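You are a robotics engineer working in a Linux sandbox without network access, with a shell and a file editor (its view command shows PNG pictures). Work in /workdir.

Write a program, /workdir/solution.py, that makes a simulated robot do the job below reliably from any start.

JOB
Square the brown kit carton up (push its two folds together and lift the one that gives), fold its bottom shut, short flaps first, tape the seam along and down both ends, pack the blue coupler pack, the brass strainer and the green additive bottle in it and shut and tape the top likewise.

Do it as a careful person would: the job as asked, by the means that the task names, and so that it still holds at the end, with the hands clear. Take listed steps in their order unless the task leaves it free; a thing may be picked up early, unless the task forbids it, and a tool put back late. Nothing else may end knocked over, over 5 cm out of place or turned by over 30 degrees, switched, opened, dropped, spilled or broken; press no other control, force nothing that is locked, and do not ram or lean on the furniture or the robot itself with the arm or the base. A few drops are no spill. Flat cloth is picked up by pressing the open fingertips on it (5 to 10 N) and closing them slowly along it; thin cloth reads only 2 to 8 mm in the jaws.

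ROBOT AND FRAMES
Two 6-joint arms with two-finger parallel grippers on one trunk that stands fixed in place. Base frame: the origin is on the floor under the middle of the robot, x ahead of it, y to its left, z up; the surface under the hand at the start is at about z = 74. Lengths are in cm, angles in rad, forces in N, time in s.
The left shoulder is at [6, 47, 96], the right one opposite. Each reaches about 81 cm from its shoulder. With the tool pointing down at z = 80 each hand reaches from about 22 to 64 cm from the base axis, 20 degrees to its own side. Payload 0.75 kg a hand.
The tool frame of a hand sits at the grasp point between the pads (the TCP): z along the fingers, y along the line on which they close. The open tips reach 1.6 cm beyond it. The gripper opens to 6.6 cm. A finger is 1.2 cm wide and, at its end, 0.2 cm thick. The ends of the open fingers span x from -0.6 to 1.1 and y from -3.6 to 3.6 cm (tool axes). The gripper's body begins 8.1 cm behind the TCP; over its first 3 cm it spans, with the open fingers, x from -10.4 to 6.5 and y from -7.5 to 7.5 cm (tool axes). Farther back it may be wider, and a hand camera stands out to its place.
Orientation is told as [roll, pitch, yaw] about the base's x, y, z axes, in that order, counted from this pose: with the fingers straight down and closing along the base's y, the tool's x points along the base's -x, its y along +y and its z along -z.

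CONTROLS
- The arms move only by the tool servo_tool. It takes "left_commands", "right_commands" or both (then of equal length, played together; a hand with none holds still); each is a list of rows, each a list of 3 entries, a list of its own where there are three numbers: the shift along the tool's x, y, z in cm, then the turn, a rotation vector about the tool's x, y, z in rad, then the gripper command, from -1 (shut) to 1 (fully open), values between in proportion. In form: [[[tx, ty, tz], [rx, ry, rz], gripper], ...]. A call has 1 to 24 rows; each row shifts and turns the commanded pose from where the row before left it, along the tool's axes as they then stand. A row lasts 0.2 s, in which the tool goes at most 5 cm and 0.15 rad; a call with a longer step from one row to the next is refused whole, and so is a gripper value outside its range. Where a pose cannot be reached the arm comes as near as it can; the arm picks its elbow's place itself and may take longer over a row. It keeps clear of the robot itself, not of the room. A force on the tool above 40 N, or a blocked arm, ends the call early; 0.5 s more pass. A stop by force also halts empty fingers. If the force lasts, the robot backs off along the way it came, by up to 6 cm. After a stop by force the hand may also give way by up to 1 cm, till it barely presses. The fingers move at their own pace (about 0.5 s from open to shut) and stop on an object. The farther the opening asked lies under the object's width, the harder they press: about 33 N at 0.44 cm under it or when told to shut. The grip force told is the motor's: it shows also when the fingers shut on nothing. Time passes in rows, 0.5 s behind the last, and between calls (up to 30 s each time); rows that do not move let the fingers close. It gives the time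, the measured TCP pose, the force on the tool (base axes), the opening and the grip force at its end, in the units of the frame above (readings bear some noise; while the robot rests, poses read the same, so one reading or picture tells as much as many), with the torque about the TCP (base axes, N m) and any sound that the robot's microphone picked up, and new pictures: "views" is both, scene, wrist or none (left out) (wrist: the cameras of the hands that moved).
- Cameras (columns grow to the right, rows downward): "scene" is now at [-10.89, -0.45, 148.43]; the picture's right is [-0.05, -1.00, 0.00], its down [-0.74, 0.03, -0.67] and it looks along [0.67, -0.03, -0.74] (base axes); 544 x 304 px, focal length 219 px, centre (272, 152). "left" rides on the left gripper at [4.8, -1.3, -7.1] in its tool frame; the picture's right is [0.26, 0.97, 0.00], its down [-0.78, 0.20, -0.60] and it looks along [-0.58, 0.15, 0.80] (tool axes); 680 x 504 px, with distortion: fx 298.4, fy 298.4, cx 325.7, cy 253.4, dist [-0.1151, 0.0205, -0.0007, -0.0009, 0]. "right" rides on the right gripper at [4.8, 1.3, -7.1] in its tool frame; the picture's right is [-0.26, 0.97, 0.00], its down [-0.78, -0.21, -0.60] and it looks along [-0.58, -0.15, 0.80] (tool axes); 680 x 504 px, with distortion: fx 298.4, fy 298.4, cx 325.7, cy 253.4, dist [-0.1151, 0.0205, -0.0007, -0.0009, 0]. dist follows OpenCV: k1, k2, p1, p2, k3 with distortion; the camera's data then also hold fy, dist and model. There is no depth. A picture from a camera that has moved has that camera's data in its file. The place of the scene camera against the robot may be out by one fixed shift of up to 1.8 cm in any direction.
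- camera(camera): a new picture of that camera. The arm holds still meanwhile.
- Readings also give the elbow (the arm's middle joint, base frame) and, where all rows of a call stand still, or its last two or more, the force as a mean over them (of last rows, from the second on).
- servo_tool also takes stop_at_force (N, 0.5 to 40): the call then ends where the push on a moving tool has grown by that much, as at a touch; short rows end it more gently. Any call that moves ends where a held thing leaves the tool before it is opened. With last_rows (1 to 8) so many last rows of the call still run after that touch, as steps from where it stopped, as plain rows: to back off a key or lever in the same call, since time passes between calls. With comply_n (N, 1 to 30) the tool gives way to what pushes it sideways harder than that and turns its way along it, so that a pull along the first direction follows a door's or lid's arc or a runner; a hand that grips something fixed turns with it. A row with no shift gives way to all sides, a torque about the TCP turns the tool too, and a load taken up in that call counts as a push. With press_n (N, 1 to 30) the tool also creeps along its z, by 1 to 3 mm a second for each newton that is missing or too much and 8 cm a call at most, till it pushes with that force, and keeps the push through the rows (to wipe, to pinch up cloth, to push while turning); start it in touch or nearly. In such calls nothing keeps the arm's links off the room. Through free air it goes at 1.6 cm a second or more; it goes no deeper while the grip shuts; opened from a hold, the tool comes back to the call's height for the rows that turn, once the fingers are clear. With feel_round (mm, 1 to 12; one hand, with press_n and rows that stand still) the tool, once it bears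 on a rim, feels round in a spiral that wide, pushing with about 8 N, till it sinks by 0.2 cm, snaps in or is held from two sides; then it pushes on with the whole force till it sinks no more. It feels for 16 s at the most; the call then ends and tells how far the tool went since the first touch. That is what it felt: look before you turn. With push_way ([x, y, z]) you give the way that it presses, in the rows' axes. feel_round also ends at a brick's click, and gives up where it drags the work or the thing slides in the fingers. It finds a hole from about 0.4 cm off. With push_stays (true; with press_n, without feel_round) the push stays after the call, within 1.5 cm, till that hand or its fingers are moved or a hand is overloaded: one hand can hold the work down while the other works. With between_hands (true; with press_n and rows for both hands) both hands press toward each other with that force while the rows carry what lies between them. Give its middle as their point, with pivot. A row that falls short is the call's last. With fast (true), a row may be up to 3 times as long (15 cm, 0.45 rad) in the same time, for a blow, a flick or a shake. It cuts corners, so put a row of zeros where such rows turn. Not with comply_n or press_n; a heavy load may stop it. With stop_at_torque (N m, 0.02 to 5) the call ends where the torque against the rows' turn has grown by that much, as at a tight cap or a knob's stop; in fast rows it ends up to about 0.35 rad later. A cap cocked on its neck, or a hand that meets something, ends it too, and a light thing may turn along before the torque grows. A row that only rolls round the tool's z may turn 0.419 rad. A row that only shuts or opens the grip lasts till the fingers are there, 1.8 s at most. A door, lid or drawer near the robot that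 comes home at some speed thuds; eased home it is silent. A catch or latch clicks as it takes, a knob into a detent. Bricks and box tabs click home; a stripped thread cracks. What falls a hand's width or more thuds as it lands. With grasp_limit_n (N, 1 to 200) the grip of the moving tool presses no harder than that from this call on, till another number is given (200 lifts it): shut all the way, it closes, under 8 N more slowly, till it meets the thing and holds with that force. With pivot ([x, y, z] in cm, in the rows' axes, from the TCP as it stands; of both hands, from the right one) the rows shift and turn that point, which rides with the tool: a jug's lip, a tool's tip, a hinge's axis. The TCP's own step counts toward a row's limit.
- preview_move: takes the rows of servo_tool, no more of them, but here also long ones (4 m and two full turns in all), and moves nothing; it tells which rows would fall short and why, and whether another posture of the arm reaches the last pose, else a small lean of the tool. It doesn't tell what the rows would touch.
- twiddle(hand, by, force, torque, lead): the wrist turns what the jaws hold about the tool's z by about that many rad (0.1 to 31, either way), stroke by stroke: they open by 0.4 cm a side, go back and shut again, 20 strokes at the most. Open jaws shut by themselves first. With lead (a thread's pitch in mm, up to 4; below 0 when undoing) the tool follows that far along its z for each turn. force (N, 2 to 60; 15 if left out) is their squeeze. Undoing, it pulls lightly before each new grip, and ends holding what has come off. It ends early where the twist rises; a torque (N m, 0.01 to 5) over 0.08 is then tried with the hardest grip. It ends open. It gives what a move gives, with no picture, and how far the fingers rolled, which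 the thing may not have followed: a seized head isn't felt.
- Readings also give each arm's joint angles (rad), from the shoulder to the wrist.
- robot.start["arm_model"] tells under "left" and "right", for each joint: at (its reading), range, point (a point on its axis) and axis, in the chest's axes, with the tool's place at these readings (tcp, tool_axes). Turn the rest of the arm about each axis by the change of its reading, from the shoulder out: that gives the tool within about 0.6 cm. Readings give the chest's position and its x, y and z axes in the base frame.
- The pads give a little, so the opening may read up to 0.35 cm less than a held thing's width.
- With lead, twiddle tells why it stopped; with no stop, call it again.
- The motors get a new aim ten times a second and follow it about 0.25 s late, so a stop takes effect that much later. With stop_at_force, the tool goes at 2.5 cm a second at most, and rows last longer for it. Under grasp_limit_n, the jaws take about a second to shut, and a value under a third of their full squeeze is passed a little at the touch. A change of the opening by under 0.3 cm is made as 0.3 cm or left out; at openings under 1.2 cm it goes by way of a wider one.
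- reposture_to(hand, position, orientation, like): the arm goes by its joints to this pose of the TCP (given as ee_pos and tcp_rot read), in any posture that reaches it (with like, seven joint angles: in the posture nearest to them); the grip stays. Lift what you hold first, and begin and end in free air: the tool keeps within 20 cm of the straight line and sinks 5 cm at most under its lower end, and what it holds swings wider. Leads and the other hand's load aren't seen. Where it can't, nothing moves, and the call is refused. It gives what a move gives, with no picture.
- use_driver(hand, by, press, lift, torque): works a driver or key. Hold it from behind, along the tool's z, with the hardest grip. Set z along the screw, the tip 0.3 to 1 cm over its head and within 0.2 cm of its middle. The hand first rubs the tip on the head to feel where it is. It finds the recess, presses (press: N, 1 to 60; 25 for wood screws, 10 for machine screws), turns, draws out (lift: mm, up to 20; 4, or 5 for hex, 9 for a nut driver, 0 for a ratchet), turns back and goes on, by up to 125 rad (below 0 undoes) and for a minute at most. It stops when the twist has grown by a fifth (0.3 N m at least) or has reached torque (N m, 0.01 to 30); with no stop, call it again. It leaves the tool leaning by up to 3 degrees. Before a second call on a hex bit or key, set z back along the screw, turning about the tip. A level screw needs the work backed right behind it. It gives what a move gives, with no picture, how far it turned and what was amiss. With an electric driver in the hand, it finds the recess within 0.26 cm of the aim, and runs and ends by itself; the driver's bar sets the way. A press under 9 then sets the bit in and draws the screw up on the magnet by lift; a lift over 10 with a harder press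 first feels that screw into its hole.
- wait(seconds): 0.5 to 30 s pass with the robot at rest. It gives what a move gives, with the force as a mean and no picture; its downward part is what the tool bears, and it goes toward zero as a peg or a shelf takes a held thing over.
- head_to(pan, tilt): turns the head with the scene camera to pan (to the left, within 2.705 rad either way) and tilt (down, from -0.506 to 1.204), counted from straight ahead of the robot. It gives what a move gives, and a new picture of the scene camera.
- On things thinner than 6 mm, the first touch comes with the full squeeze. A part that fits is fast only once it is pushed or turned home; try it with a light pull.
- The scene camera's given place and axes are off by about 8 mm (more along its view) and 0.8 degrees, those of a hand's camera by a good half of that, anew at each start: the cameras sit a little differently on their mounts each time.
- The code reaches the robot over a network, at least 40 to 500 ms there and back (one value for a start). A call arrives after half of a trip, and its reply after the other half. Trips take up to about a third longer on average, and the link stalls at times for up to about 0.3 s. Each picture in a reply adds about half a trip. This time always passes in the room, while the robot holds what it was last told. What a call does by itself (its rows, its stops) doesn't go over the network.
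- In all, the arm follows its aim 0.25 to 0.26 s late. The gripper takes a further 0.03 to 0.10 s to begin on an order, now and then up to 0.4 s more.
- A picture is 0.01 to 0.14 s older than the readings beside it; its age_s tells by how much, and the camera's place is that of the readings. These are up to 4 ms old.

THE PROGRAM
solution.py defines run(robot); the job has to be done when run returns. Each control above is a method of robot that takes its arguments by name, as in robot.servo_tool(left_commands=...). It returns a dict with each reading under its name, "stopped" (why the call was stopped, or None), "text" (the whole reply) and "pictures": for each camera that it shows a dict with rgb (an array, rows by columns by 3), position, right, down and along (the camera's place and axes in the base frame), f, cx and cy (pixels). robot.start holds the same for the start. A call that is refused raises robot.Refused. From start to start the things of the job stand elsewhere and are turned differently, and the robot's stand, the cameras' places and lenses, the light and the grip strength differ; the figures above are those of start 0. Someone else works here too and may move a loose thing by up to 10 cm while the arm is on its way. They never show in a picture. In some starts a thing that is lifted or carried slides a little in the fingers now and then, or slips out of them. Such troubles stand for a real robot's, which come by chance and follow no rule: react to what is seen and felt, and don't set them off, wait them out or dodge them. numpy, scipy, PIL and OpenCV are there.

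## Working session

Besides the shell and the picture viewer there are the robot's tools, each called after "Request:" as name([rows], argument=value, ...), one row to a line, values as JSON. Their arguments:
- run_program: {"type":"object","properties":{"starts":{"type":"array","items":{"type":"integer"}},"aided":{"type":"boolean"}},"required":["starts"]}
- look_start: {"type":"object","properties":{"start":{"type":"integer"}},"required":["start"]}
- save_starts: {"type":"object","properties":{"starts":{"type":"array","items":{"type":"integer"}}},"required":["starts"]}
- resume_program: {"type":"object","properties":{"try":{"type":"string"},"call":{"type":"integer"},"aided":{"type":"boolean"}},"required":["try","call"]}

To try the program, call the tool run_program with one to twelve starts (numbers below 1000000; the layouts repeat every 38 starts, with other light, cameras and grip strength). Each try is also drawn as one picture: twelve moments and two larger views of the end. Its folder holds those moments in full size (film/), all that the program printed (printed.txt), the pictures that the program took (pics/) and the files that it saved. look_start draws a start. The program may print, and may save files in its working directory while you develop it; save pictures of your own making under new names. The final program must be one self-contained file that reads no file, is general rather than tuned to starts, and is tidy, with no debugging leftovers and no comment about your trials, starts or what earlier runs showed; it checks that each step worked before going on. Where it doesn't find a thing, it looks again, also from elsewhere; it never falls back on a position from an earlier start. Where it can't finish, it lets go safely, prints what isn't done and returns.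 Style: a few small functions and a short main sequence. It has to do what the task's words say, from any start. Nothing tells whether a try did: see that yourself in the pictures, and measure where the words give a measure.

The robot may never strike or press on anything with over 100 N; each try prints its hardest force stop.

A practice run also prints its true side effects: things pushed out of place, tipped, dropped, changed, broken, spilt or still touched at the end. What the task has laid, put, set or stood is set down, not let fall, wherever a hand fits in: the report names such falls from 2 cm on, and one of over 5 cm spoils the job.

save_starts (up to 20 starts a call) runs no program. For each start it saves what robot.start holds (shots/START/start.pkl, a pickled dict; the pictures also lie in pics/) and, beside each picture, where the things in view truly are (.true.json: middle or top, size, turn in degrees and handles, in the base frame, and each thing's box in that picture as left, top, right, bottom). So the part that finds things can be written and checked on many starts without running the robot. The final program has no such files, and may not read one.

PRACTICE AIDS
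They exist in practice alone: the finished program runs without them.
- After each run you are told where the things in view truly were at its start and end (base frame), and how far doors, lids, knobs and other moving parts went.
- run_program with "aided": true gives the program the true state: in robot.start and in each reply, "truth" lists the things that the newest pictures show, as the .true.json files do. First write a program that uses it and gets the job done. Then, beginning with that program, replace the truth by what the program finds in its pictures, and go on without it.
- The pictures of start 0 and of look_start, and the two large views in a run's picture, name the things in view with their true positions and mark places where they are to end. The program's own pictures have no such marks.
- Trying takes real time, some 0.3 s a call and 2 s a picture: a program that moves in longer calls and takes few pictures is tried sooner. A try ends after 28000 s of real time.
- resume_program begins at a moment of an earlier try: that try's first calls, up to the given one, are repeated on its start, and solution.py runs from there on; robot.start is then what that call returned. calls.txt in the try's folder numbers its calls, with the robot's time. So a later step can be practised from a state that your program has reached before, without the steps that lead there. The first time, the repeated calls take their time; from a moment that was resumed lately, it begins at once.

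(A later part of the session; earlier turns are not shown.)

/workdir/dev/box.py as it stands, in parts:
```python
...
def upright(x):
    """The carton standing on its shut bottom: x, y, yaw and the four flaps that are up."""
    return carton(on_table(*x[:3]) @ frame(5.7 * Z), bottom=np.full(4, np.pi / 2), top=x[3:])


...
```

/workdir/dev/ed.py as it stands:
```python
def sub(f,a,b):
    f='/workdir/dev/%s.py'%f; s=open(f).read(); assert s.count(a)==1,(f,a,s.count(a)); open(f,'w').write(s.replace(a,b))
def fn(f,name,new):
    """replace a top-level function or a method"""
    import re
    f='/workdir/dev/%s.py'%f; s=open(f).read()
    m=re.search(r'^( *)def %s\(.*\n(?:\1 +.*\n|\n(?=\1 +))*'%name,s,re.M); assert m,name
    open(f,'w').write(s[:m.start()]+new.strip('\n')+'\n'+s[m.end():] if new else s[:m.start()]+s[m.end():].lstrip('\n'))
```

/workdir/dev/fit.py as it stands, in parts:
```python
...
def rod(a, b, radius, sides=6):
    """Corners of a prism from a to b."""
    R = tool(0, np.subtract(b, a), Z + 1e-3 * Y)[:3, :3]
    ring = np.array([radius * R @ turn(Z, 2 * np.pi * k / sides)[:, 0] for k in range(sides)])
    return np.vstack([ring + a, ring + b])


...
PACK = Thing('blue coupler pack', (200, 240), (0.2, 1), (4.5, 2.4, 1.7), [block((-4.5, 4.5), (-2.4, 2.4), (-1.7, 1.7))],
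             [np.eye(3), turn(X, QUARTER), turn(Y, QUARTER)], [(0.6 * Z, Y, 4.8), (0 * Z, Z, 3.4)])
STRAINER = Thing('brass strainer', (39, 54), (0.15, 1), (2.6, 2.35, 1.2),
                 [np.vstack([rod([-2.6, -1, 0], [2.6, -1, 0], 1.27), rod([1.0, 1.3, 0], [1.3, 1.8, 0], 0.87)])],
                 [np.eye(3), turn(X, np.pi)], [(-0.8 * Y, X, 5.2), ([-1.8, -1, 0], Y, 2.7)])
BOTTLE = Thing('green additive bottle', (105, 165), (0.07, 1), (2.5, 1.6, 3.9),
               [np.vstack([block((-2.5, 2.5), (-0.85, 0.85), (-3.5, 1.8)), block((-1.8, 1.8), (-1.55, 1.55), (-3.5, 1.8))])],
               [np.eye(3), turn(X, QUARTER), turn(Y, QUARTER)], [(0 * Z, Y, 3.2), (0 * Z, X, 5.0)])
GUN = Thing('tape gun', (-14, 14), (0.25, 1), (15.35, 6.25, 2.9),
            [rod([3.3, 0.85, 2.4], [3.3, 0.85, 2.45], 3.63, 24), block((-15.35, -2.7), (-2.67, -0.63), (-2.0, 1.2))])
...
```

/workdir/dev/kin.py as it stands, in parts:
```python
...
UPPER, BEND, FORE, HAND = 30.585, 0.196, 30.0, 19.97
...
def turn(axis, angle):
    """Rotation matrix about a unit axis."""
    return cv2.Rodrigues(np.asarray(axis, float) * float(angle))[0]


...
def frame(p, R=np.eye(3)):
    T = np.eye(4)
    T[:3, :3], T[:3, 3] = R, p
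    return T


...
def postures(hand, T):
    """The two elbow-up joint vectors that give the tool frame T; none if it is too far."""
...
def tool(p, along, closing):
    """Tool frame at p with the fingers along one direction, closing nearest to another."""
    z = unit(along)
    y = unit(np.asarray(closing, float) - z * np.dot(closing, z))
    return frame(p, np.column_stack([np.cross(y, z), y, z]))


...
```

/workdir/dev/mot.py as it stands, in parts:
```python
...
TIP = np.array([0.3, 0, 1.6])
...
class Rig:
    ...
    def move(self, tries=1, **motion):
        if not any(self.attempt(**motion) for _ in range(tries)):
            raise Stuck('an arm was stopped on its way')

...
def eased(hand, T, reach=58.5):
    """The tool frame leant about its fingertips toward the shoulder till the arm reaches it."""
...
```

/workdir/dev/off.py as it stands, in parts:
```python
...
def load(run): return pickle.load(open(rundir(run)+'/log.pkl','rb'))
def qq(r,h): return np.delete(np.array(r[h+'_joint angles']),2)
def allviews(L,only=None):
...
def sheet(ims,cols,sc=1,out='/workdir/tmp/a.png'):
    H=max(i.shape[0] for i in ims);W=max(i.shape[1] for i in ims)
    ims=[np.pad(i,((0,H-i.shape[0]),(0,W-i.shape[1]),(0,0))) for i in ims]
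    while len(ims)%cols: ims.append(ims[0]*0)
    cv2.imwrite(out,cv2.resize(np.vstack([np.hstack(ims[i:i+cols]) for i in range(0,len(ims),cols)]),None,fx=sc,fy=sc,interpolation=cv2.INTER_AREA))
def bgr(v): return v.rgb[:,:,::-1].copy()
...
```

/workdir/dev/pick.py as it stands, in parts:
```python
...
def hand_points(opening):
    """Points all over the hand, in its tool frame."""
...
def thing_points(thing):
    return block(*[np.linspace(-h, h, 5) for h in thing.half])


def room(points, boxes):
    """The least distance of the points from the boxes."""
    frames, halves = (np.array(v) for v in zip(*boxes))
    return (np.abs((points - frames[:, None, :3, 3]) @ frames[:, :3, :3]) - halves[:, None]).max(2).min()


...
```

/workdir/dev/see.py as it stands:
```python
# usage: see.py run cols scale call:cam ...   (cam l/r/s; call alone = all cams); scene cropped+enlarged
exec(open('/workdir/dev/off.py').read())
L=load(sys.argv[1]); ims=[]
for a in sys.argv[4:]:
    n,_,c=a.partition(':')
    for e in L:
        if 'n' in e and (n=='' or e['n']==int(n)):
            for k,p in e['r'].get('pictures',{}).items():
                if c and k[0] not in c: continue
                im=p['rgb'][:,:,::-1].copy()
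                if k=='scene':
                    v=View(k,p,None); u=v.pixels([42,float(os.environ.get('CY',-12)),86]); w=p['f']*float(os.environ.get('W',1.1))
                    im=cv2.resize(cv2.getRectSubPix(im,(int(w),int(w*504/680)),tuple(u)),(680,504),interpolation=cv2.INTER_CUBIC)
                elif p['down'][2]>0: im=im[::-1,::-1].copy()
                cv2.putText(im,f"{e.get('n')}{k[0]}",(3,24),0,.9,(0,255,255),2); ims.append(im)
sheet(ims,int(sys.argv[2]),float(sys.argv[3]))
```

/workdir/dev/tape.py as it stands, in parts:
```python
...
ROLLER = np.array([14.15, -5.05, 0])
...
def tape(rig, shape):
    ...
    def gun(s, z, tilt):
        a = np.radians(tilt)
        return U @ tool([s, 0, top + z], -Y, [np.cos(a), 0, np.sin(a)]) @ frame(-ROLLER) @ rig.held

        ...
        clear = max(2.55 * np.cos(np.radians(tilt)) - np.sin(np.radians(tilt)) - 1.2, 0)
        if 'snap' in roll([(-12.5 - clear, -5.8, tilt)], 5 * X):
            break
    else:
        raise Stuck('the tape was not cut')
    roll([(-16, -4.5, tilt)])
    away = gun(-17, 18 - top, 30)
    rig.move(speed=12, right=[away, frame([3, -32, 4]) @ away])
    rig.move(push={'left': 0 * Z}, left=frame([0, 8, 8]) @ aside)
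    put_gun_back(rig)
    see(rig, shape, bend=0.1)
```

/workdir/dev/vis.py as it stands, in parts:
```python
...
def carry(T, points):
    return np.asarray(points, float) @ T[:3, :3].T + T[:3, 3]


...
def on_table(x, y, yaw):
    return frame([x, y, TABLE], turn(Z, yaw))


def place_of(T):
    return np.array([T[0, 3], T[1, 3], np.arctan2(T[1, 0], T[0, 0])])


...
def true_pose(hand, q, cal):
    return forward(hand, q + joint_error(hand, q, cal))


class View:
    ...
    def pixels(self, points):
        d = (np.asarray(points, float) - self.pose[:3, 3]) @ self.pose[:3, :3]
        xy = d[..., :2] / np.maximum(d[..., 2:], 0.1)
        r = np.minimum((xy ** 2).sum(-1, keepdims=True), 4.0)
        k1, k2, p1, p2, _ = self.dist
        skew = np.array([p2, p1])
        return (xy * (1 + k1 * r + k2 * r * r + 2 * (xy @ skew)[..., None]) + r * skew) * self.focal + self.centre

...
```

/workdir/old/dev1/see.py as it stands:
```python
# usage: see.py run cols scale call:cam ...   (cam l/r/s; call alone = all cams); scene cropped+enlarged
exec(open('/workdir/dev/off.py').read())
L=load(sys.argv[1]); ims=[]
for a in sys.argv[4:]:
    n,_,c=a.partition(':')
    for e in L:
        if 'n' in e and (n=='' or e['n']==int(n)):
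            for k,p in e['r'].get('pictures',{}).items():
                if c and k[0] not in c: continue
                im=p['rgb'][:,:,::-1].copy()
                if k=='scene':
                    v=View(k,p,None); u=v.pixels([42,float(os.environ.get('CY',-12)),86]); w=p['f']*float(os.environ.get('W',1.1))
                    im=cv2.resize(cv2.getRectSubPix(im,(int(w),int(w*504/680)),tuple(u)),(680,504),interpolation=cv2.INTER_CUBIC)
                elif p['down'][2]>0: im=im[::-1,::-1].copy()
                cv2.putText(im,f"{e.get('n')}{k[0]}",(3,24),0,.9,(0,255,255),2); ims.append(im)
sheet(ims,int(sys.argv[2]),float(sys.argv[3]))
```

```bash
cd /workdir; cat > dev/gun.py <<'E'
# usage: gun.py run a b : true roller position in carton frame vs believed
exec(open('/workdir/dev/off.py').read())
L=load(sys.argv[1])
for e in L[1:]:
    r=e['r']
    if not int(sys.argv[2])<=e['n']<=int(sys.argv[3]): continue
    t=[t for t in r.get('truth',[]) if 'gun' in t['name']]
    if e['name']=='camera' or t: print(e['n'],e['name'],[{k:v for k,v in x.items() if k in('centre','yaw','tilt')} for x in t])
    if 'right_joint angles' in r and e['rig']['held'] is not None:
        U=on_table(*e['rig']['carton'][:3]); c=e['rig']['cal']
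        G=inv(U)@true_pose('right',qq(r,'right'),c['right'])@inv(e['rig']['held']); A=inv(U)@true_pose('right',e['rig']['goal']['right'],c['right'])@inv(e['rig']['held'])
        print(e['n'],carry(G,ROLLER).round(1),'aim',carry(A,ROLLER).round(1),(U[:3,:3].T@r['right_wrist_force']).round(),r['right_grip_width'],'L',carry(inv(U)@true_pose('left',qq(r,'left'),c['left']),TIP).round(1),r.get('heard','')[:30])
E
python3 dev/gun.py 56 135 166; grep camera runs/056_start19/calls.txt | tail -8 | tr '\n' ' '; python3 dev/see.py 56 3 .6 :s
```

```text
136 servo_tool [{'centre': [41.4, -48.8, 76.9], 'yaw': 5.0, 'tilt': 0}]
137 servo_tool [{'centre': [41.4, -48.8, 76.9], 'yaw': 5.0, 'tilt': 0}]
138 servo_tool [{'centre': [41.4, -48.8, 76.9], 'yaw': 5.0, 'tilt': 0}]
139 servo_tool [{'centre': [41.4, -48.8, 76.9], 'yaw': 5.0, 'tilt': 0}]
140 servo_tool [{'centre': [41.4, -48.6, 76.9], 'yaw': 5.0, 'tilt': 0}]
141 servo_tool [{'centre': [41.1, -48.5, 85.2], 'yaw': 5.0, 'tilt': 10}]
141 [ 34.6 -37.1  14. ] aim [ 34.7 -37.3  13.8] [ 3.  0. -8.] 2.17 L [-3.1  0.4 19.2] 
142 camera [{'centre': [41.1, -48.5, 85.3], 'yaw': 5.0, 'tilt': 10}]
143 servo_tool [{'centre': [53.6, -21.3, 107.5], 'yaw': 117.0, 'tilt': 87}]
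143 [ 9.3  0.8 32.7] aim [ 9.4  0.8 32.3] [-5. -2. -5.] 2.17 L [-2.8  0.3 19.3] 
144 servo_tool [{'centre': [56.8, -12.4, 110.2], 'yaw': 90.0, 'tilt': 91}]
144 [15.9 -0.1 21.4] aim [16.  -0.  20.9] [-4. -5. -7.] 2.17 L [-2.9  0.3 19.3] 
145 servo_tool [{'centre': [56.7, -12.2, 101.2], 'yaw': 146.0, 'tilt': 91}]
145 [14.9 -0.  12.7] aim [14.8 -0.  13.1] [ 0. -0. -4.] 2.17 L [-2.9  0.3 19.3] 
146 camera [{'centre': [56.7, -12.2, 101.2], 'yaw': 146.0, 'tilt': 91}]
147 servo_tool [{'centre': [55.4, -11.6, 101.2], 'yaw': 144.0, 'tilt': 91}]
147 [13.5  0.1 12.7] aim [13.5 -0.  13.1] [ 6.  5. -4.] 2.17 L [-2.9  0.3 19.3] 
148 servo_tool [{'centre': [54.4, -11.3, 101.3], 'yaw': 137.0, 'tilt': 91}]
148 [12.1  0.1 12.8] aim [12.5 -0.  13.1] [11.  4. -3.] 2.19 L [-2.9  0.3 19.3] rip
149 servo_tool [{'centre': [54.3, -11.2, 103.5], 'yaw': 133.0, 'tilt': 91}]
149 [11.9  0.1 15. ] aim [12.5 -0.  15.6] [ 5. -1. -7.] 2.21 L [-2.9  0.3 19.3] rip
150 servo_tool [{'centre': [54.0, -10.9, 107.2], 'yaw': 130.0, 'tilt': 92}]
150 [11.2  0.4 18.9] aim [12.5 -0.  18.6] [-0. -4. -6.] 2.21 L [-3.   0.3 19.3] rip
151 servo_tool [{'centre': [49.3, -8.9, 108.9], 'yaw': 5.0, 'tilt': 92}]
151 [ 8.4  0.4 19.8] aim [ 9.5 -0.  20.1] [ 4.  6. -3.] 2.17 L [-3.   0.3 19.3] 
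152 servo_tool [{'centre': [47.9, -8.6, 108.7], 'yaw': -11.0, 'tilt': 91}]
152 [ 8.  -0.1 19.3] aim [ 8.5 -0.  19.9] [3. 4. 2.] 2.17 L [-3.   0.3 19.3] rip
153 servo_tool [{'centre': [44.0, -7.2, 108.8], 'yaw': -12.0, 'tilt': 91}]
153 [ 4.1 -0.2 19.4] aim [ 4.  -0.  19.9] [3. 5. 2.] 2.17 L [-3.   0.3 19.4] rip
154 servo_tool [{'centre': [43.9, -7.2, 108.8], 'yaw': -11.0, 'tilt': 91}]
154 [ 4.1 -0.2 19.4] aim [ 4.  -0.  19.9] [3. 5. 2.] 2.17 L [-1.   6.4 19.5] 
155 servo_tool [{'centre': [43.9, -7.2, 108.8], 'yaw': -12.0, 'tilt': 91}]
155 [ 4.  -0.3 19.3] aim [ 4.  -0.  19.9] [2. 3. 0.] 2.17 L [-0.9  6.4 19.4] 
156 servo_tool [{'centre': [24.8, 0.2, 108.3], 'yaw': -20.0, 'tilt': 91}]
156 [-8.3 -0.4 19.5] aim [-8.5 -0.  19.8] [ 2. -1.  3.] 2.17 L [-0.9  6.5 19.3] rip, rip, rip
157 servo_tool [{'centre': [21.0, 1.8, 107.7], 'yaw': -19.0, 'tilt': 92}]
157 [-10.7  -0.1  19.6] aim [-10.5  -0.   20. ] [ 4. -3.  0.] 2.17 L [-0.9  6.4 19.4] rip
158 servo_tool [{'centre': [17.4, 3.2, 106.6], 'yaw': -19.0, 'tilt': 91}]
158 [-12.6  -0.1  19.6] aim [-12.7  -0.   19.4] [ 3. -4. -4.] 2.17 L [-0.9  6.4 19.4] 
159 servo_tool [{'centre': [16.5, 3.6, 103.9], 'yaw': -20.0, 'tilt': 91}]
159 [-12.8  -0.1  17.6] aim [-12.9  -0.   17.3] [ 1.  0. -2.] 2.17 L [-0.9  6.4 19.4] 
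160 servo_tool [{'centre': [16.9, 3.3, 103.6], 'yaw': -20.0, 'tilt': 90}]
160 [-12.2  -0.3  17.4] aim [-12.5  -0.   17.3] [-8.  4. -4.] 2.19 L [-0.9  6.4 19.4] rip
161 servo_tool [{'centre': [17.0, 3.4, 99.7], 'yaw': -20.0, 'tilt': 90}]
161 [-12.1  -0.2  13.6] aim [-12.5  -0.   13.1] [-5.  0. -2.] 2.19 L [-0.9  6.4 19.4] rip
162 servo_tool [{'centre': [18.8, 2.7, 100.5], 'yaw': -20.0, 'tilt': 90}]
162 [-11.9  -0.1  13.3] aim [-12.5  -0.   13.1] [-7.  4. -5.] 2.21 L [-0.9  6.4 19.4] 
163 servo_tool [{'centre': [20.0, 2.3, 101.2], 'yaw': -19.0, 'tilt': 90}]
163 [-12.   -0.2  13.2] aim [-12.5  -0.   13.1] [-7.  4. -5.] 2.21 L [-0.9  6.4 19.4] snap
164 servo_tool [{'centre': [16.6, 3.6, 102.8], 'yaw': -18.0, 'tilt': 91}]
164 [-15.8  -0.1  14.7] aim [-16.   -0.   14.4] [ 2. -4. -4.] 2.21 L [-0.9  6.4 19.4] 
165 servo_tool [{'centre': [21.5, -29.3, 111.4], 'yaw': -16.0, 'tilt': 92}]
165 [ -2.4 -28.8  22.1] aim [ -2.5 -28.7  22. ] [-0.  2. -3.] 2.21 L [-0.9  6.4 19.4] 
166 servo_tool [{'centre': [21.5, -29.3, 111.3], 'yaw': -17.0, 'tilt': 92}]
166 [ -2.5 -28.9  22. ] aim [ -2.5 -28.7  22. ] [ 0.  2. -4.] 2.21 L [-4.  13.9 26.6] 
110 202.4 s camera 127 227.5 s camera 134 241.2 s camera 142 258.5 s camera 146 270.0 s camera 172 327.2 s camera 176 337.0 s camera 190 360.2 s camera 
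```

View /workdir/tmp/a.png

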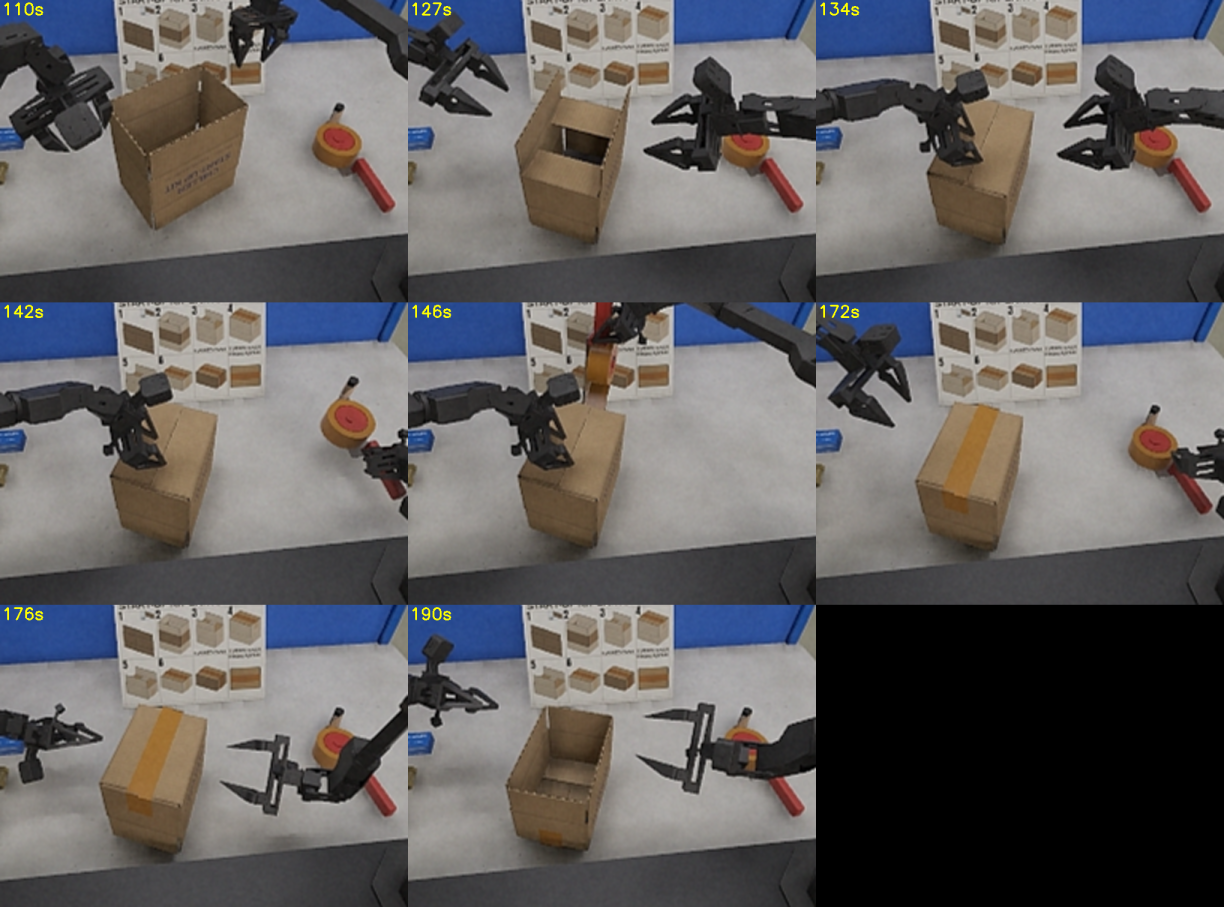

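```bash
cd /workdir; python3 - <<'E'
exec(open('/workdir/dev/ed.py').read())
sub('tape',"""    rig.move(push={'left': 0 * Z}, left=frame([0, 8, 8]) @ aside)
""","""    rig.move(speed=3, push={'left': 0 * Z}, left=frame(Z) @ aside)
    rig.move(left=[frame(3 * Z) @ aside, frame([0, 8, 8]) @ aside])
""")
E
LAST=12 ./mk -r 56 191 main
```

```text
resume runs/056_start19 191
== step 8 from call 192 t=361
== step 9 from call 201 t=361
== step 10 from call 254 t=361
== step 11 from call 268 t=361
== step 12 from call 278 t=361
== end 317
dry done
```

Request:
resume_program(try="056_start19", call=191, aided=true)

```text
start 19: the program ran to its end; ended at 614 s after 117 calls; force stops 0; side effects: none; picture: runs/057_start19/film.png
truly, at the start (base frame, cm): brown kit carton middle [40.0, -7.5, 74.2], turned -90.0 degrees; blue coupler pack middle [53.9, 27.3, 75.7], turned -37.0 degrees; brown kit carton inside top [35.0, -7.5, 81.8], turned -90.0 degrees; brass strainer middle [57.4, 8.2, 75.2], turned 121.0 degrees; green additive bottle middle [30.4, 18.5, 77.9], turned 127.0 degrees; brown kit carton left bottom flap middle [31.0, -4.0, 74.8], turned to 0.0 degrees (shut 90.0, open 0.0); brown kit carton front bottom flap middle [30.6, -7.5, 74.2], turned to 0.0 degrees (shut 90.0, open 0.0); brown kit carton back bottom flap middle [30.6, -22.5, 75.1], turned to 0.0 degrees (shut 90.0, open 0.0); brown kit carton left wall middle [40.0, -4.0, 74.8], turned to 2.0 degrees (shut 90.0, open 0.0); brown kit carton back wall middle [40.0, -22.5, 75.1], turned to 178.0 degrees (shut 90.0, open 0.0); brown kit carton left top flap middle [49.0, -4.0, 74.8], turned to 0.0 degrees (shut 90.0, open 0.0); brown kit carton front top flap middle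 [49.4, -7.5, 74.2], turned to 0.0 degrees (shut 90.0, open 0.0); brown kit carton back top flap middle [49.4, -22.5, 75.1], turned to 0.0 degrees (shut 90.0, open 0.0)
truly, at the end (base frame, cm): brown kit carton middle [34.1, -11.9, 79.7], turned 156.0 degrees; green additive bottle middle [30.6, -1.9, 76.3], turned -113.0 degrees; red tape gun middle [41.7, -49.0, 76.9], turned 6.0 degrees; brown kit carton back top flap middle [38.2, -1.1, 85.3], turned to 90.3 degrees (shut 90.0, open 0.0); brown kit carton back wall middle [39.8, 2.4, 79.7], turned to 92.6 degrees (shut 90.0, open 0.0); brown kit carton right top flap middle [30.3, -1.6, 84.7], turned to 93.3 degrees (shut 90.0, open 0.0); brown kit carton front top flap middle [35.7, -8.4, 85.3], turned to 90.4 degrees (shut 90.0, open 0.0); brown kit carton right wall middle [26.7, -0.2, 79.7], turned to 87.4 degrees (shut 90.0, open 0.0); brown kit carton back bottom flap middle [38.2, -1.1, 74.2], turned to 90.1 degrees (shut 90.0, open 0.0); brown kit carton left wall middle [47.2, -9.3, 79.7], turned to 87.4 degrees (shut 90.0, open 0.0); brown kit carton front bottom flap middle [35.7, -8.4, 74.2], turned to 90.1 degrees (shut 90.0, open 0.0)
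truly, parts that move: brown kit carton left bottom flap turns from 90 (shut) to 0 (open) degrees: 0 at the start, 0 to 166.5 on the way, 89.9 at the end; brown kit carton front bottom flap turns from 90 (shut) to 0 (open) degrees: 0 at the start, 0 to 90.6 on the way, 90.1 at the end; brown kit carton back bottom flap turns from 90 (shut) to 0 (open) degrees: 0 at the start, 0 to 90.5 on the way, 90.1 at the end; brown kit carton left wall turns from 90 (shut) to 0 (open) degrees: 2 at the start, 2 to 90.6 on the way, 87.4 at the end; brown kit carton back wall turns from 90 (shut) to 0 (open) degrees: 178 at the start, 89.4 to 178 on the way, 92.6 at the end; brown kit carton left top flap turns from 90 (shut) to 0 (open) degrees: 0 at the start, 0 to 162.5 on the way, 93.8 at the end; brown kit carton front top flap turns from 90 (shut) to 0 (open) degrees: 0 at the start, -100.8 to 90.4 on the way, 90.4 at the end; brown kit carton back top flap turns from 90 (shut) to 0 (open) degrees: 0 at the start, -98.2 to 90.3 on the way, 90.3 at the end
== step 8 from call 192 t=362
locate upright [37.   -2.03] [-20.  -2.   1.  -1.   2.] 122 121
locate upright [36.86 -2.02] [-20.   0. -48.  -2. -49.] 122 129
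== step 9 from call 201 t=388
locate upright [36.92 -2.05] [-20.   0. -49.  -1. -50.] 130 133
locate upright [36.95 -2.04] [-20.   0. -49.  -1. -49.] 124 133
locate upright [36.89 -1.99] [-20.   0. -49.  -1. -50.] 127 132
== step 10 from call 245 t=484
locate upright [37.77 -2.55] [-20.   0. -49.  -1. -50.] 76 97
  STOPPED 251 stopped in row 3 (right hand): the held thing left the tool; the commanded pose is now the measured one
== step 11 from call 261 t=507
locate upright [37.44 -4.9 ] [-23.  90. -49.  90. -50.] 138 152
locate upright [37.56 -4.8 ] [-24.  90.  90.  90.  90.] 85 88
== step 12 from call 271 t=528
locate upright [37.44 -4.7 ] [-23.  90.  90.  90.  90.] 86 87
grip 1.27567491438914 [14. 14.] [-1.11  0.07 -1.34]
locate upright [37.27 -4.64] [-23.  90.  90.  90.  90.] 127 137
== end 308
```

```bash
cd /workdir; python3 - <<'E'
exec(open('/workdir/dev/off.py').read())
L=load('57'); last={}
for e in L[1:]:
    r=e['r']
    for t in r.get('truth',[]):
        if t['name'].split()[0] in('blue','brass','green'):
            s=(t['centre'],t['yaw'],t['tilt'])
            if t['name'] not in last or np.abs(np.subtract(last[t['name']][0],s[0])).max()>.25 or abs(last[t['name']][2]-s[2])>4: print(e['n'],t['name'][:5],s,r.get('left_grip_width'),r.get('left_wrist_force'),r.get('heard','')); last[t['name']]=s
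print([e['n'] for e in L[1:] if e['name']=='camera'])
E
python3 dev/see.py 57 4 .45 :s
```

```text
192 blue  ([56.6, 36.2, 75.7], -91.0, 0) 6.58 [0.0, 0.2, -2.6] 
192 brass ([46.0, 36.1, 75.2], 1.0, 0) 6.58 [0.0, 0.2, -2.6] 
192 green ([34.7, 36.1, 77.9], -180.0, 0) 6.58 [0.0, 0.2, -2.6] 
211 blue  ([39.0, -1.3, 94.9], -158.0, 5) 4.71 [-3.7, 7.8, -2.9] 
212 blue  ([39.0, -1.2, 79.3], -156.0, 1) 4.71 [-0.8, -1.2, -0.1] 
213 blue  ([39.0, -0.9, 78.6], -156.0, 0) 4.71 [-3.6, 8.0, -0.1] 
214 blue  ([38.9, -1.3, 79.1], -156.0, 0) 4.71 [2.7, -5.3, -3.3] 
215 blue  ([38.8, -1.3, 76.9], -156.0, 0) 4.72 [0.1, -1.6, 1.6] 
216 blue  ([38.6, -1.2, 76.6], -156.0, 6) 6.01 [-0.7, 2.6, 0.6] 
225 brass ([35.4, -6.4, 94.3], -20.0, 1) 5.16 [-5.1, 7.5, -3.4] 
226 brass ([35.2, -6.5, 78.7], -20.0, 1) 5.16 [-0.3, -1.1, 0.4] 
227 brass ([35.2, -6.5, 78.4], -20.0, 0) 5.16 [-3.5, 5.4, 1.3] 
228 brass ([35.3, -6.7, 76.3], -20.0, 1) 5.16 [-2.1, 4.7, 1.2] 
229 brass ([35.3, -6.7, 75.6], -20.0, 0) 6.36 [-2.7, 5.1, 1.4] 
237 green ([34.4, 36.1, 77.9], -179.0, 0) 4.89 [-1.4, 1.6, 3.7] 
238 green ([31.8, -0.1, 99.1], -110.0, 6) 4.89 [-4.9, 7.4, -2.6] 
239 green ([31.9, -0.3, 81.7], -110.0, 0) 4.89 [-0.1, -1.6, 6.6] 
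240 green ([31.4, -0.3, 81.4], -110.0, 9) 4.9 [-0.1, -2.5, 6.4] 
241 green ([31.7, -0.2, 81.5], -110.0, 9) 4.89 [-4.2, 7.2, 0.3] 
242 blue  ([39.8, -1.7, 76.3], -158.0, 3) 4.9 [-1.9, -0.9, 6.6] 
242 brass ([36.1, -7.2, 75.6], -22.0, 0) 4.9 [-1.9, -0.9, 6.6] 
242 green ([31.2, -0.2, 79.8], -110.0, 42) 4.9 [-1.9, -0.9, 6.6] 
243 green ([30.8, -0.2, 78.8], -110.0, 58) 6.19 [0.0, -1.2, 0.8] 
251 brass ([35.8, -7.2, 75.6], -24.0, 0) 1.14 [0.9, 0.8, 3.0] 
251 green ([30.6, 0.0, 76.3], -110.0, 90) 1.14 [0.9, 0.8, 3.0] 
254 blue  ([39.5, -2.1, 76.6], -158.0, 2) 1.12 [-1.7, 5.4, -1.6] 
254 brass ([35.5, -7.5, 75.8], -25.0, 1) 1.12 [-1.7, 5.4, -1.6] 
254 green ([30.5, -0.2, 76.8], -111.0, 89) 1.12 [-1.7, 5.4, -1.6] 
255 blue  ([39.6, -2.8, 76.6], -159.0, 2) 1.11 [-0.9, 5.1, -2.0] 
255 brass ([35.5, -8.2, 75.8], -26.0, 1) 1.11 [-0.9, 5.1, -2.0] 
255 green ([30.6, -0.8, 76.8], -112.0, 89) 1.11 [-0.9, 5.1, -2.0] 
256 blue  ([39.7, -3.5, 76.6], -160.0, 2) 1.11 [-1.8, 6.7, -2.6] 
256 brass ([35.6, -8.8, 75.8], -27.0, 1) 1.11 [-1.8, 6.7, -2.6] 
256 green ([30.8, -1.4, 76.8], -113.0, 89) 1.11 [-1.8, 6.7, -2.6] 
257 blue  ([39.8, -4.3, 76.6], -161.0, 2) 1.11 [-1.1, 5.7, -2.3] 
257 brass ([35.5, -9.6, 75.8], -28.0, 1) 1.11 [-1.1, 5.7, -2.3] 
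257 green ([30.8, -2.0, 76.7], -114.0, 89) 1.11 [-1.1, 5.7, -2.3] 
258 green ([30.8, -2.2, 76.4], -113.0, 90) 1.11 [-0.5, 0.6, 0.7] 
300 green ([30.6, -1.9, 76.3], -113.0, 90) 6.6 [0.4, 0.0, -4.0] 
[196, 200, 204, 219, 232, 247, 263, 270, 277, 281, 307]
```

View /workdir/tmp/a.png

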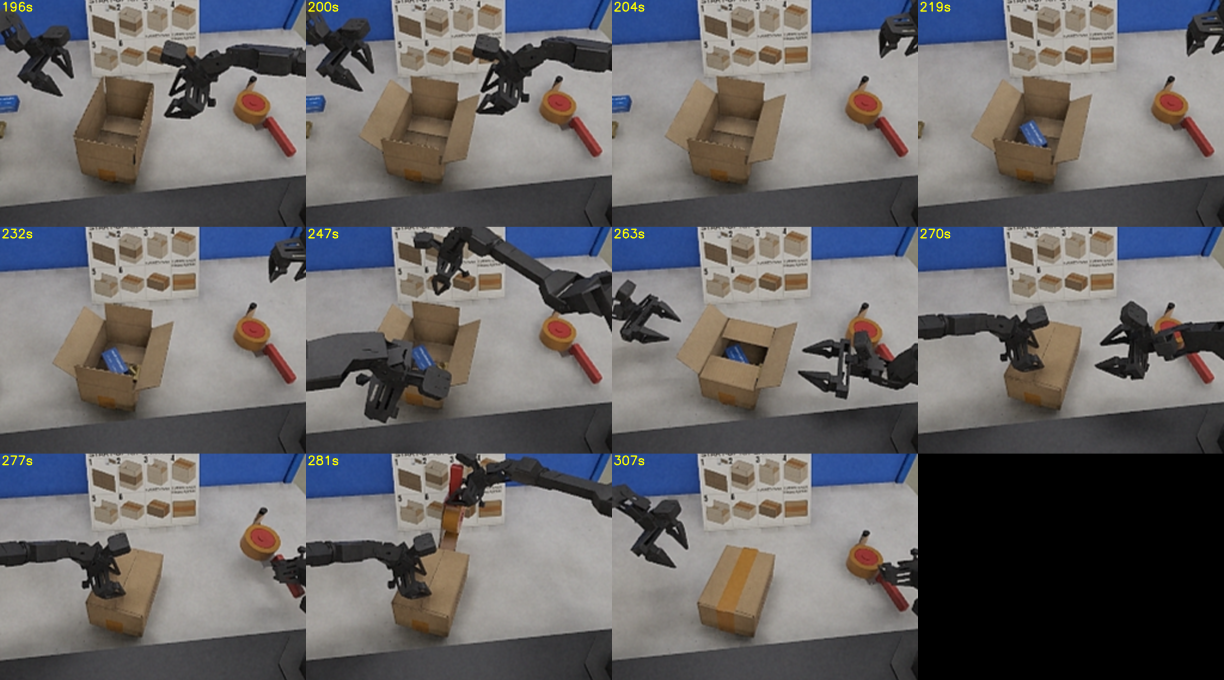

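```bash
cd /workdir; cat > tmp/arr.py <<'E'
exec(open('/workdir/dev/off.py').read())
from scipy.optimize import differential_evolution
if len(sys.argv)<2:
    L=load('57')
    for e in L[1:]:
        if e['n']==244:
            U=on_table(*e['rig']['carton'][:3])
            for k,T in e['rig']['kit'].items(): print(k,place_of(T),place_of(inv(U)@T))
    sys.exit()
c=np.array([37.2,-2,-.36,0,-.85,0,-.85]); U=on_table(*c[:3])
walls=[(T @ frame(-2 * Y), half + [0.5, 2, 0]) for k, (T, half) in enumerate(zip(*upright(c))) if k % 3 != 1]
sg,bg,seed=map(int,sys.argv[1:4])
spec=[(PACK,(0.6*Z,Y,4.8)),(STRAINER,STRAINER.grips[sg]),(BOTTLE,((0.6*Z,Y,3.2),(0.6*Z,X,5.0))[bg])]
HP=[hand_points(min(g[2]+1.2,6.6)) for _,g in spec]; TP=[thing_points(t) for t,_ in spec]
def one(k,v):
    t,(pt,ax,w)=spec[k]; x,y,yaw,pitch,tilt,side=v
    ax=np.array(ax,float); n=np.cross(ax,Z)
    P=U@frame([x,y,.8+abs(tilt)*w/2],turn(Z,yaw)@turn(n,tilt))@frame(t.half[2]*Z)
    G=P@tool(pt,-Z,np.sign(side)*ax)@frame(0,turn(Y,pitch))@frame(.75*Z-TIP)
    way=[G]+[eased('left',frame(h*Z)@G) for h in (4,9)]
    q=(postures('left',G) or [None])[0]
    d=np.linalg.norm(carry(G,-HAND*Z)-[6,47,96])
    pen=max(d-58,0)+(0 if q is None else 3*max(abs(q[5])-2.6,0)+3*max(q[4]-1.95,0))
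    return P,np.vstack([carry(T,HP[k]) for T in way]),pen
def f(v,show=False):
    v=v.reshape(3,6); things=[]; cl=[]; pen=0
    for k in range(3):
        P,H,p=one(k,v[k]); pen+=p+.3*abs(v[k,4])+.05*abs(v[k,3]); t=spec[k][0]; pts=carry(P,TP[k])
        flat=U@frame([*v[k,:2],.75+t.half[2]],turn(Z,v[k,2])); loc=carry(inv(U)@flat,TP[k])
        cl+=[room(H,walls),room(pts,walls)]
        if things: cl+=[room(H,things)*.8,room(pts,things)*.75]
        if k==0: cl+=[8.3-abs(loc[:,0]).max()]
        if k==2: cl+=[2.6-abs(v[k,0]),4.9-abs(loc[:,0]).max()]
        things.append((flat,t.half))
    cl=np.array(cl)
    if show: print(v,cl,pen)
    return np.log(np.exp(-4*cl).sum())/4+pen
B=[]
for k in range(3): B+=[(-7,7),(-5,5),(-3.2,3.2),(-.5,.5),(-.25,.25) if k<2 else (-1e-3,1e-3),(-1,1)]
from scipy.optimize import minimize
rng=np.random.default_rng(seed); lo,hi=np.array(B).T; t0=time.time(); res=[]
while time.time()-t0<110:
    x0=rng.uniform(lo,hi)*np.tile([.6,.6,1,.5,.3,1],3); x0[12]*=.3
    r=minimize(f,x0,method='L-BFGS-B',bounds=B,options=dict(maxiter=40,eps=3e-3)); res.append((r.fun,r.x))
print(sg,bg,len(res))
for fun,x in sorted(res,key=lambda a:a[0])[:2]: print(round(fun,2)); f(x,True)
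E
python3 tmp/arr.py; (python3 tmp/arr.py 0 1 1 > tmp/o1; python3 tmp/arr.py 0 0 1 > tmp/o2) & python3 tmp/arr.py 1 1 1 > tmp/o3; python3 tmp/arr.py 1 0 1 > tmp/o4; wait; cat tmp/o[1-4]
```

```text
blue coupler pack [39.83 -1.34  0.43] [2.54 1.61 0.77]
brass strainer [35.8  -6.99 -0.35] [ 0.68 -5.07  0.  ]
green additive bottle [32.16 -0.38  1.22] [-5.   -0.1   1.57]
0 1 42
0.45
[[-3.64 -1.88 -1.16 -0.18 -0.13  0.15]
 [ 4.    1.69  2.52 -0.34 -0.12  0.84]
 [ 0.44  0.32 -2.76 -0.04  0.   -0.73]] [ 0.71  0.54  0.66  0.53  2.23  0.74  1.91  1.59  4.76  0.31 -0.3   2.16  1.55] 0.1042001211783877
0.52
[[-3.64 -0.94 -1.35 -0.02 -0.04 -0.84]
 [ 3.65  0.64 -2.39 -0.09 -0.13 -0.82]
 [ 0.68  0.85 -2.9   0.   -0.    0.83]] [ 0.04  1.65  1.34  0.5   3.39 -0.11  1.03  0.25  4.5   0.32 -0.3   1.92  1.41] 0.05553349953931921
0 0 46
0.42
[[ 1.92 -1.39  3.15 -0.23  0.09 -0.2 ]
 [-1.11  4.76 -3.14 -0.39 -0.04  0.83]
 [-1.06  3.3  -1.68 -0.17  0.   -0.95]] [ 0.39  3.69  1.87  0.71  0.38  0.85  1.06  1.29  1.54  0.99 -0.3   1.54  1.98] 0.0766978306698724
0.69
[[ 3.63  1.99 -0.04  0.14  0.07 -0.95]
 [-3.25 -0.77 -2.26 -0.09 -0.02 -0.47]
 [-0.75 -2.26  1.28 -0.16 -0.   -0.93]] [-0.23  2.77  0.07  0.23  3.2  -0.35 -0.19  1.54  2.39  1.06 -0.3   1.85  1.9 ] 0.045124688821875376
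1 1 46
0.49
[[-3.63 -0.89 -1.27 -0.02 -0.04 -0.84]
 [ 3.35  0.87 -2.67 -0.49 -0.06 -0.82]
 [ 0.54  0.93 -2.85 -0.01 -0.    0.83]] [ 0.06  1.6   1.06  0.04  3.36  1.12  1.36  0.38  4.32  0.32 -0.3   2.06  1.5 ] 0.060545736423672884
0.54
[[-3.34 -2.    0.36  0.06 -0.08  0.21]
 [ 3.3   1.52  0.45  0.1  -0.08 -0.5 ]
 [-1.12  3.01  0.24  0.08  0.    0.22]] [ 0.33  1.66 -0.1   0.07  2.58  0.12  0.2   1.03  2.34  0.9  -0.3   1.48  0.97] 0.05824521489280256
1 0 48
0.44
[[ 3.23  1.54  2.27 -0.08 -0.15 -0.43]
 [-3.77  0.99  0.78 -0.01 -0.01  0.61]
 [-0.02 -1.49 -0.58 -0.08  0.    0.31]] [ 0.37  0.99  0.33  0.29  2.99  1.68  0.39  0.82  3.3   0.29 -0.3   2.58  1.91] 0.055695548887409095
0.47
[[ 3.14  2.07  2.19 -0.02 -0.2  -0.92]
 [-3.72 -0.24  2.26 -0.19 -0.03 -0.58]
 [ 0.69 -1.8  -0.66 -0.14 -0.    0.67]] [ 0.43  0.4   0.59  0.98  3.71  0.25  1.5   0.7   2.9   0.27 -0.3   1.91  1.25] 0.087189253815004
```

```bash
cd /workdir; python3 - <<'E'
s=open('tmp/arr.py').read()
s=s.replace("room(pts,things)*.75]","min(gap(flat,t.half,*o) for o in things)*.6]")
s=s.replace("def f(v,","""def gap(A,a,B,b):
    d=B[:2,3]-A[:2,3]; ax=np.hstack([A[:2,:2],B[:2,:2]]).T
    return (abs(ax@d)-abs(ax@A[:2,:2])@a[:2]-abs(ax@B[:2,:2])@b[:2]).max()
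def f(v,""").replace("<110","<230")
open('tmp/arr.py','w').write(s)
E
(python3 tmp/arr.py 0 1 1 > tmp/o1; python3 tmp/arr.py 0 0 1 > tmp/o2) & python3 tmp/arr.py 1 1 1 > tmp/o3; python3 tmp/arr.py 1 0 1 > tmp/o4; wait; cat tmp/o[1-4]
```

```text
0 1 71
0.16
[[ 4.83  1.35  1.46 -0.17 -0.25  0.21]
 [-3.1  -2.44  0.12 -0.39 -0.05  0.16]
 [-0.95  3.42  3.03 -0.09 -0.    0.53]] [0.39 1.34 0.59 0.47 2.43 0.49 1.42 0.47 2.22 0.29 0.64 1.65 1.29] 0.12332034830287589
0.34
[[-0.85  4.09 -3.11 -0.1  -0.25 -0.15]
 [ 4.02 -0.67  0.09 -0.22  0.11  0.08]
 [-0.88 -1.27 -1.55 -0.04 -0.   -0.19]] [0.04 0.95 2.88 0.66 4.2  0.8  0.1  0.77 3.7  0.31 0.26 1.72 2.38] 0.12769306058195962
0 0 61
0.28
[[-4.91 -0.01  1.5  -0.08  0.16  0.77]
 [ 1.96  2.62 -1.53 -0.18 -0.19 -0.42]
 [-0.19 -2.33 -0.07 -0.13 -0.    0.48]] [ 0.26  2.79  0.66  0.36  2.24  1.06  1.04  0.49  3.39  1.07 -0.01  2.41  2.1 ] 0.12435992572591124
0.31
[[-5.68  0.76 -1.58 -0.05 -0.21  0.71]
 [ 1.97 -1.5   2.04 -0.2  -0.18  0.51]
 [-0.18  2.41  0.49 -0.34  0.    0.6 ]] [0.27 2.23 0.2  0.43 2.65 0.69 1.19 0.57 2.51 0.93 0.08 2.42 1.76] 0.14627988228532515
1 1 62
0.35
[[ 4.32  0.05 -1.6  -0.08  0.18  0.92]
 [-1.81 -3.66 -0.08 -0.06 -0.25  0.08]
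 [-0.58  1.99  3.12 -0.06  0.   -0.92]] [0.5  2.87 1.45 0.09 1.37 1.99 0.55 0.51 3.86 0.3  0.02 2.02 1.79] 0.1400633389841487
0.38
[[-3.5  -2.27  0.04  0.16 -0.14  0.21]
 [ 4.14  1.4   0.3   0.12 -0.05 -0.5 ]
 [-2.14  3.71  0.    0.07 -0.    0.22]] [ 0.68  2.68  0.21 -0.13  2.96  0.38  0.49  0.71  2.19  1.09  0.36  0.46  0.26] 0.07467120906342115
1 0 65
0.07
[[ 4.73 -0.15 -1.52 -0.13  0.15  0.92]
 [-3.19 -3.5  -0.71 -0.07 -0.25  0.08]
 [-0.45  2.14  1.58  0.01 -0.   -0.92]] [0.46 2.7  0.94 0.75 0.57 1.81 1.31 1.13 2.84 0.32 0.47 2.15 2.82] 0.12902779636774023
0.39
[[ 3.52  1.9   3.13 -0.39 -0.14 -0.43]
 [-4.02  1.66 -0.01  0.12  0.07  0.61]
 [ 0.06 -2.67 -0.02 -0.14 -0.    0.31]] [0.29 2.95 0.25 0.01 3.46 1.47 0.26 0.21 3.18 0.27 0.19 2.54 2.31] 0.09475987030663943
```

```bash
cd /workdir; python3 - <<'E'
s=open('tmp/arr.py').read()
s=s.replace("(-.25,.25)","(-.35,.35)").replace("+.3*abs(v[k,4])","+.1*abs(v[k,4])")
a=s.index("while time"); b=s.index("    r=minimize")
s=s[:a]+"""for s0,s1 in ((1,0),(-1,0),(1,np.pi),(-1,np.pi)):
    x0=[]
    for k,(x,y,yaw) in enumerate([(5*s0,-1.5,1.57),(-4.5*s0,-3.5,s1-.01),(-.8*s0,2.5,1.57)]):
        x0+=max(([x,y,yaw,p,t,sd] for p in np.linspace(-.32,.32,5) for t in ((-.3,.3) if k<2 else (0,)) for sd in(-.5,.5)),key=lambda v:(lambda o:min(room(o[1],walls),1.5)-o[2])(one(k,v)))
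"""+s[b:].replace("[:2]:","[:4]:")
open('tmp/arr2.py','w').write(s)
E
python3 tmp/arr2.py 0 0 1
```

```text
0 0 4
-0.34
[[ 5.04 -1.53  1.57 -0.21 -0.34 -0.5 ]
 [-4.52 -3.56  3.06 -0.35  0.17 -0.5 ]
 [-0.86  2.57  1.52 -0.17 -0.    0.5 ]] [0.94 1.47 0.85 1.02 1.37 0.8  2.63 1.79 2.35 0.86 0.9  1.74 2.31] 0.08838494308301198
-0.29
[[-5.   -1.52  1.57 -0.2   0.28 -0.5 ]
 [ 4.5  -3.51  3.14 -0.31 -0.22 -0.5 ]
 [ 0.82  2.51  1.57  0.03  0.   -0.5 ]] [0.84 1.47 0.89 1.21 1.63 0.79 2.7  1.08 2.49 0.81 0.7  1.78 2.48] 0.07690998741548898
-0.26
[[ 4.99 -1.5   1.55 -0.18 -0.22 -0.5 ]
 [-4.52 -3.49  0.06 -0.37 -0.23  0.5 ]
 [-0.81  2.53  1.53 -0.16 -0.    0.5 ]] [0.96 1.45 0.81 1.02 1.51 0.71 2.57 1.65 2.42 0.86 0.64 1.79 2.4 ] 0.08039713420477854
-0.23
[[-5.01 -1.52  1.57 -0.21  0.3  -0.5 ]
 [ 4.51 -3.51 -0.07 -0.42  0.24  0.5 ]
 [ 0.82  2.51  1.58  0.03  0.   -0.5 ]] [0.85 1.47 0.88 1.02 1.48 0.73 2.63 1.06 2.47 0.82 0.61 1.78 2.46] 0.08689551841262512
```

```bash
cd /workdir; python3 - <<'E'
exec(open('/workdir/dev/off.py').read())
ims=[]
for run,n in (('56',146),('57',281)):
    v=allviews(load(run),[n])[0]; G=true_pose('right',qq(v.reply,'right'),v.rig['cal']['right'])@inv(v.rig['held'])
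    c=v.pixels(G[:3,3]).astype(int); x0,y0=c[0]-30,max(c[1]-55,0); s=6
    for m in (bgr(v),cv2.applyColorMap((np.clip(v.vivid*1.5,0,1)*255).astype(np.uint8),cv2.COLORMAP_JET)):
        im=cv2.resize(m[y0:y0+100,x0:x0+55],None,fx=s,fy=s,interpolation=cv2.INTER_CUBIC)
        if len(ims)%2:
          for p in GUN.parts+[rod([3.9,1,-2.4],[3.9,1,2.4],5.25,24),rod(ROLLER-2.5*Z,ROLLER+2.5*Z,1.2)]:
            cv2.polylines(im,[cv2.convexHull(((v.pixels(carry(G,p))-[x0,y0]+.5)*s).astype(np.int32))],True,(255,255,255),1)
        ims.append(im)
    print(c,G[:3,3],v.truth['red tape gun']['centre'])
sheet(ims,4)
E
```

```text
[282 113] [ 57.18 -12.13 100.54] [56.7, -12.2, 101.2]
[283 129] [ 56.43 -12.83  93.87] [55.9, -13.1, 94.4]
```

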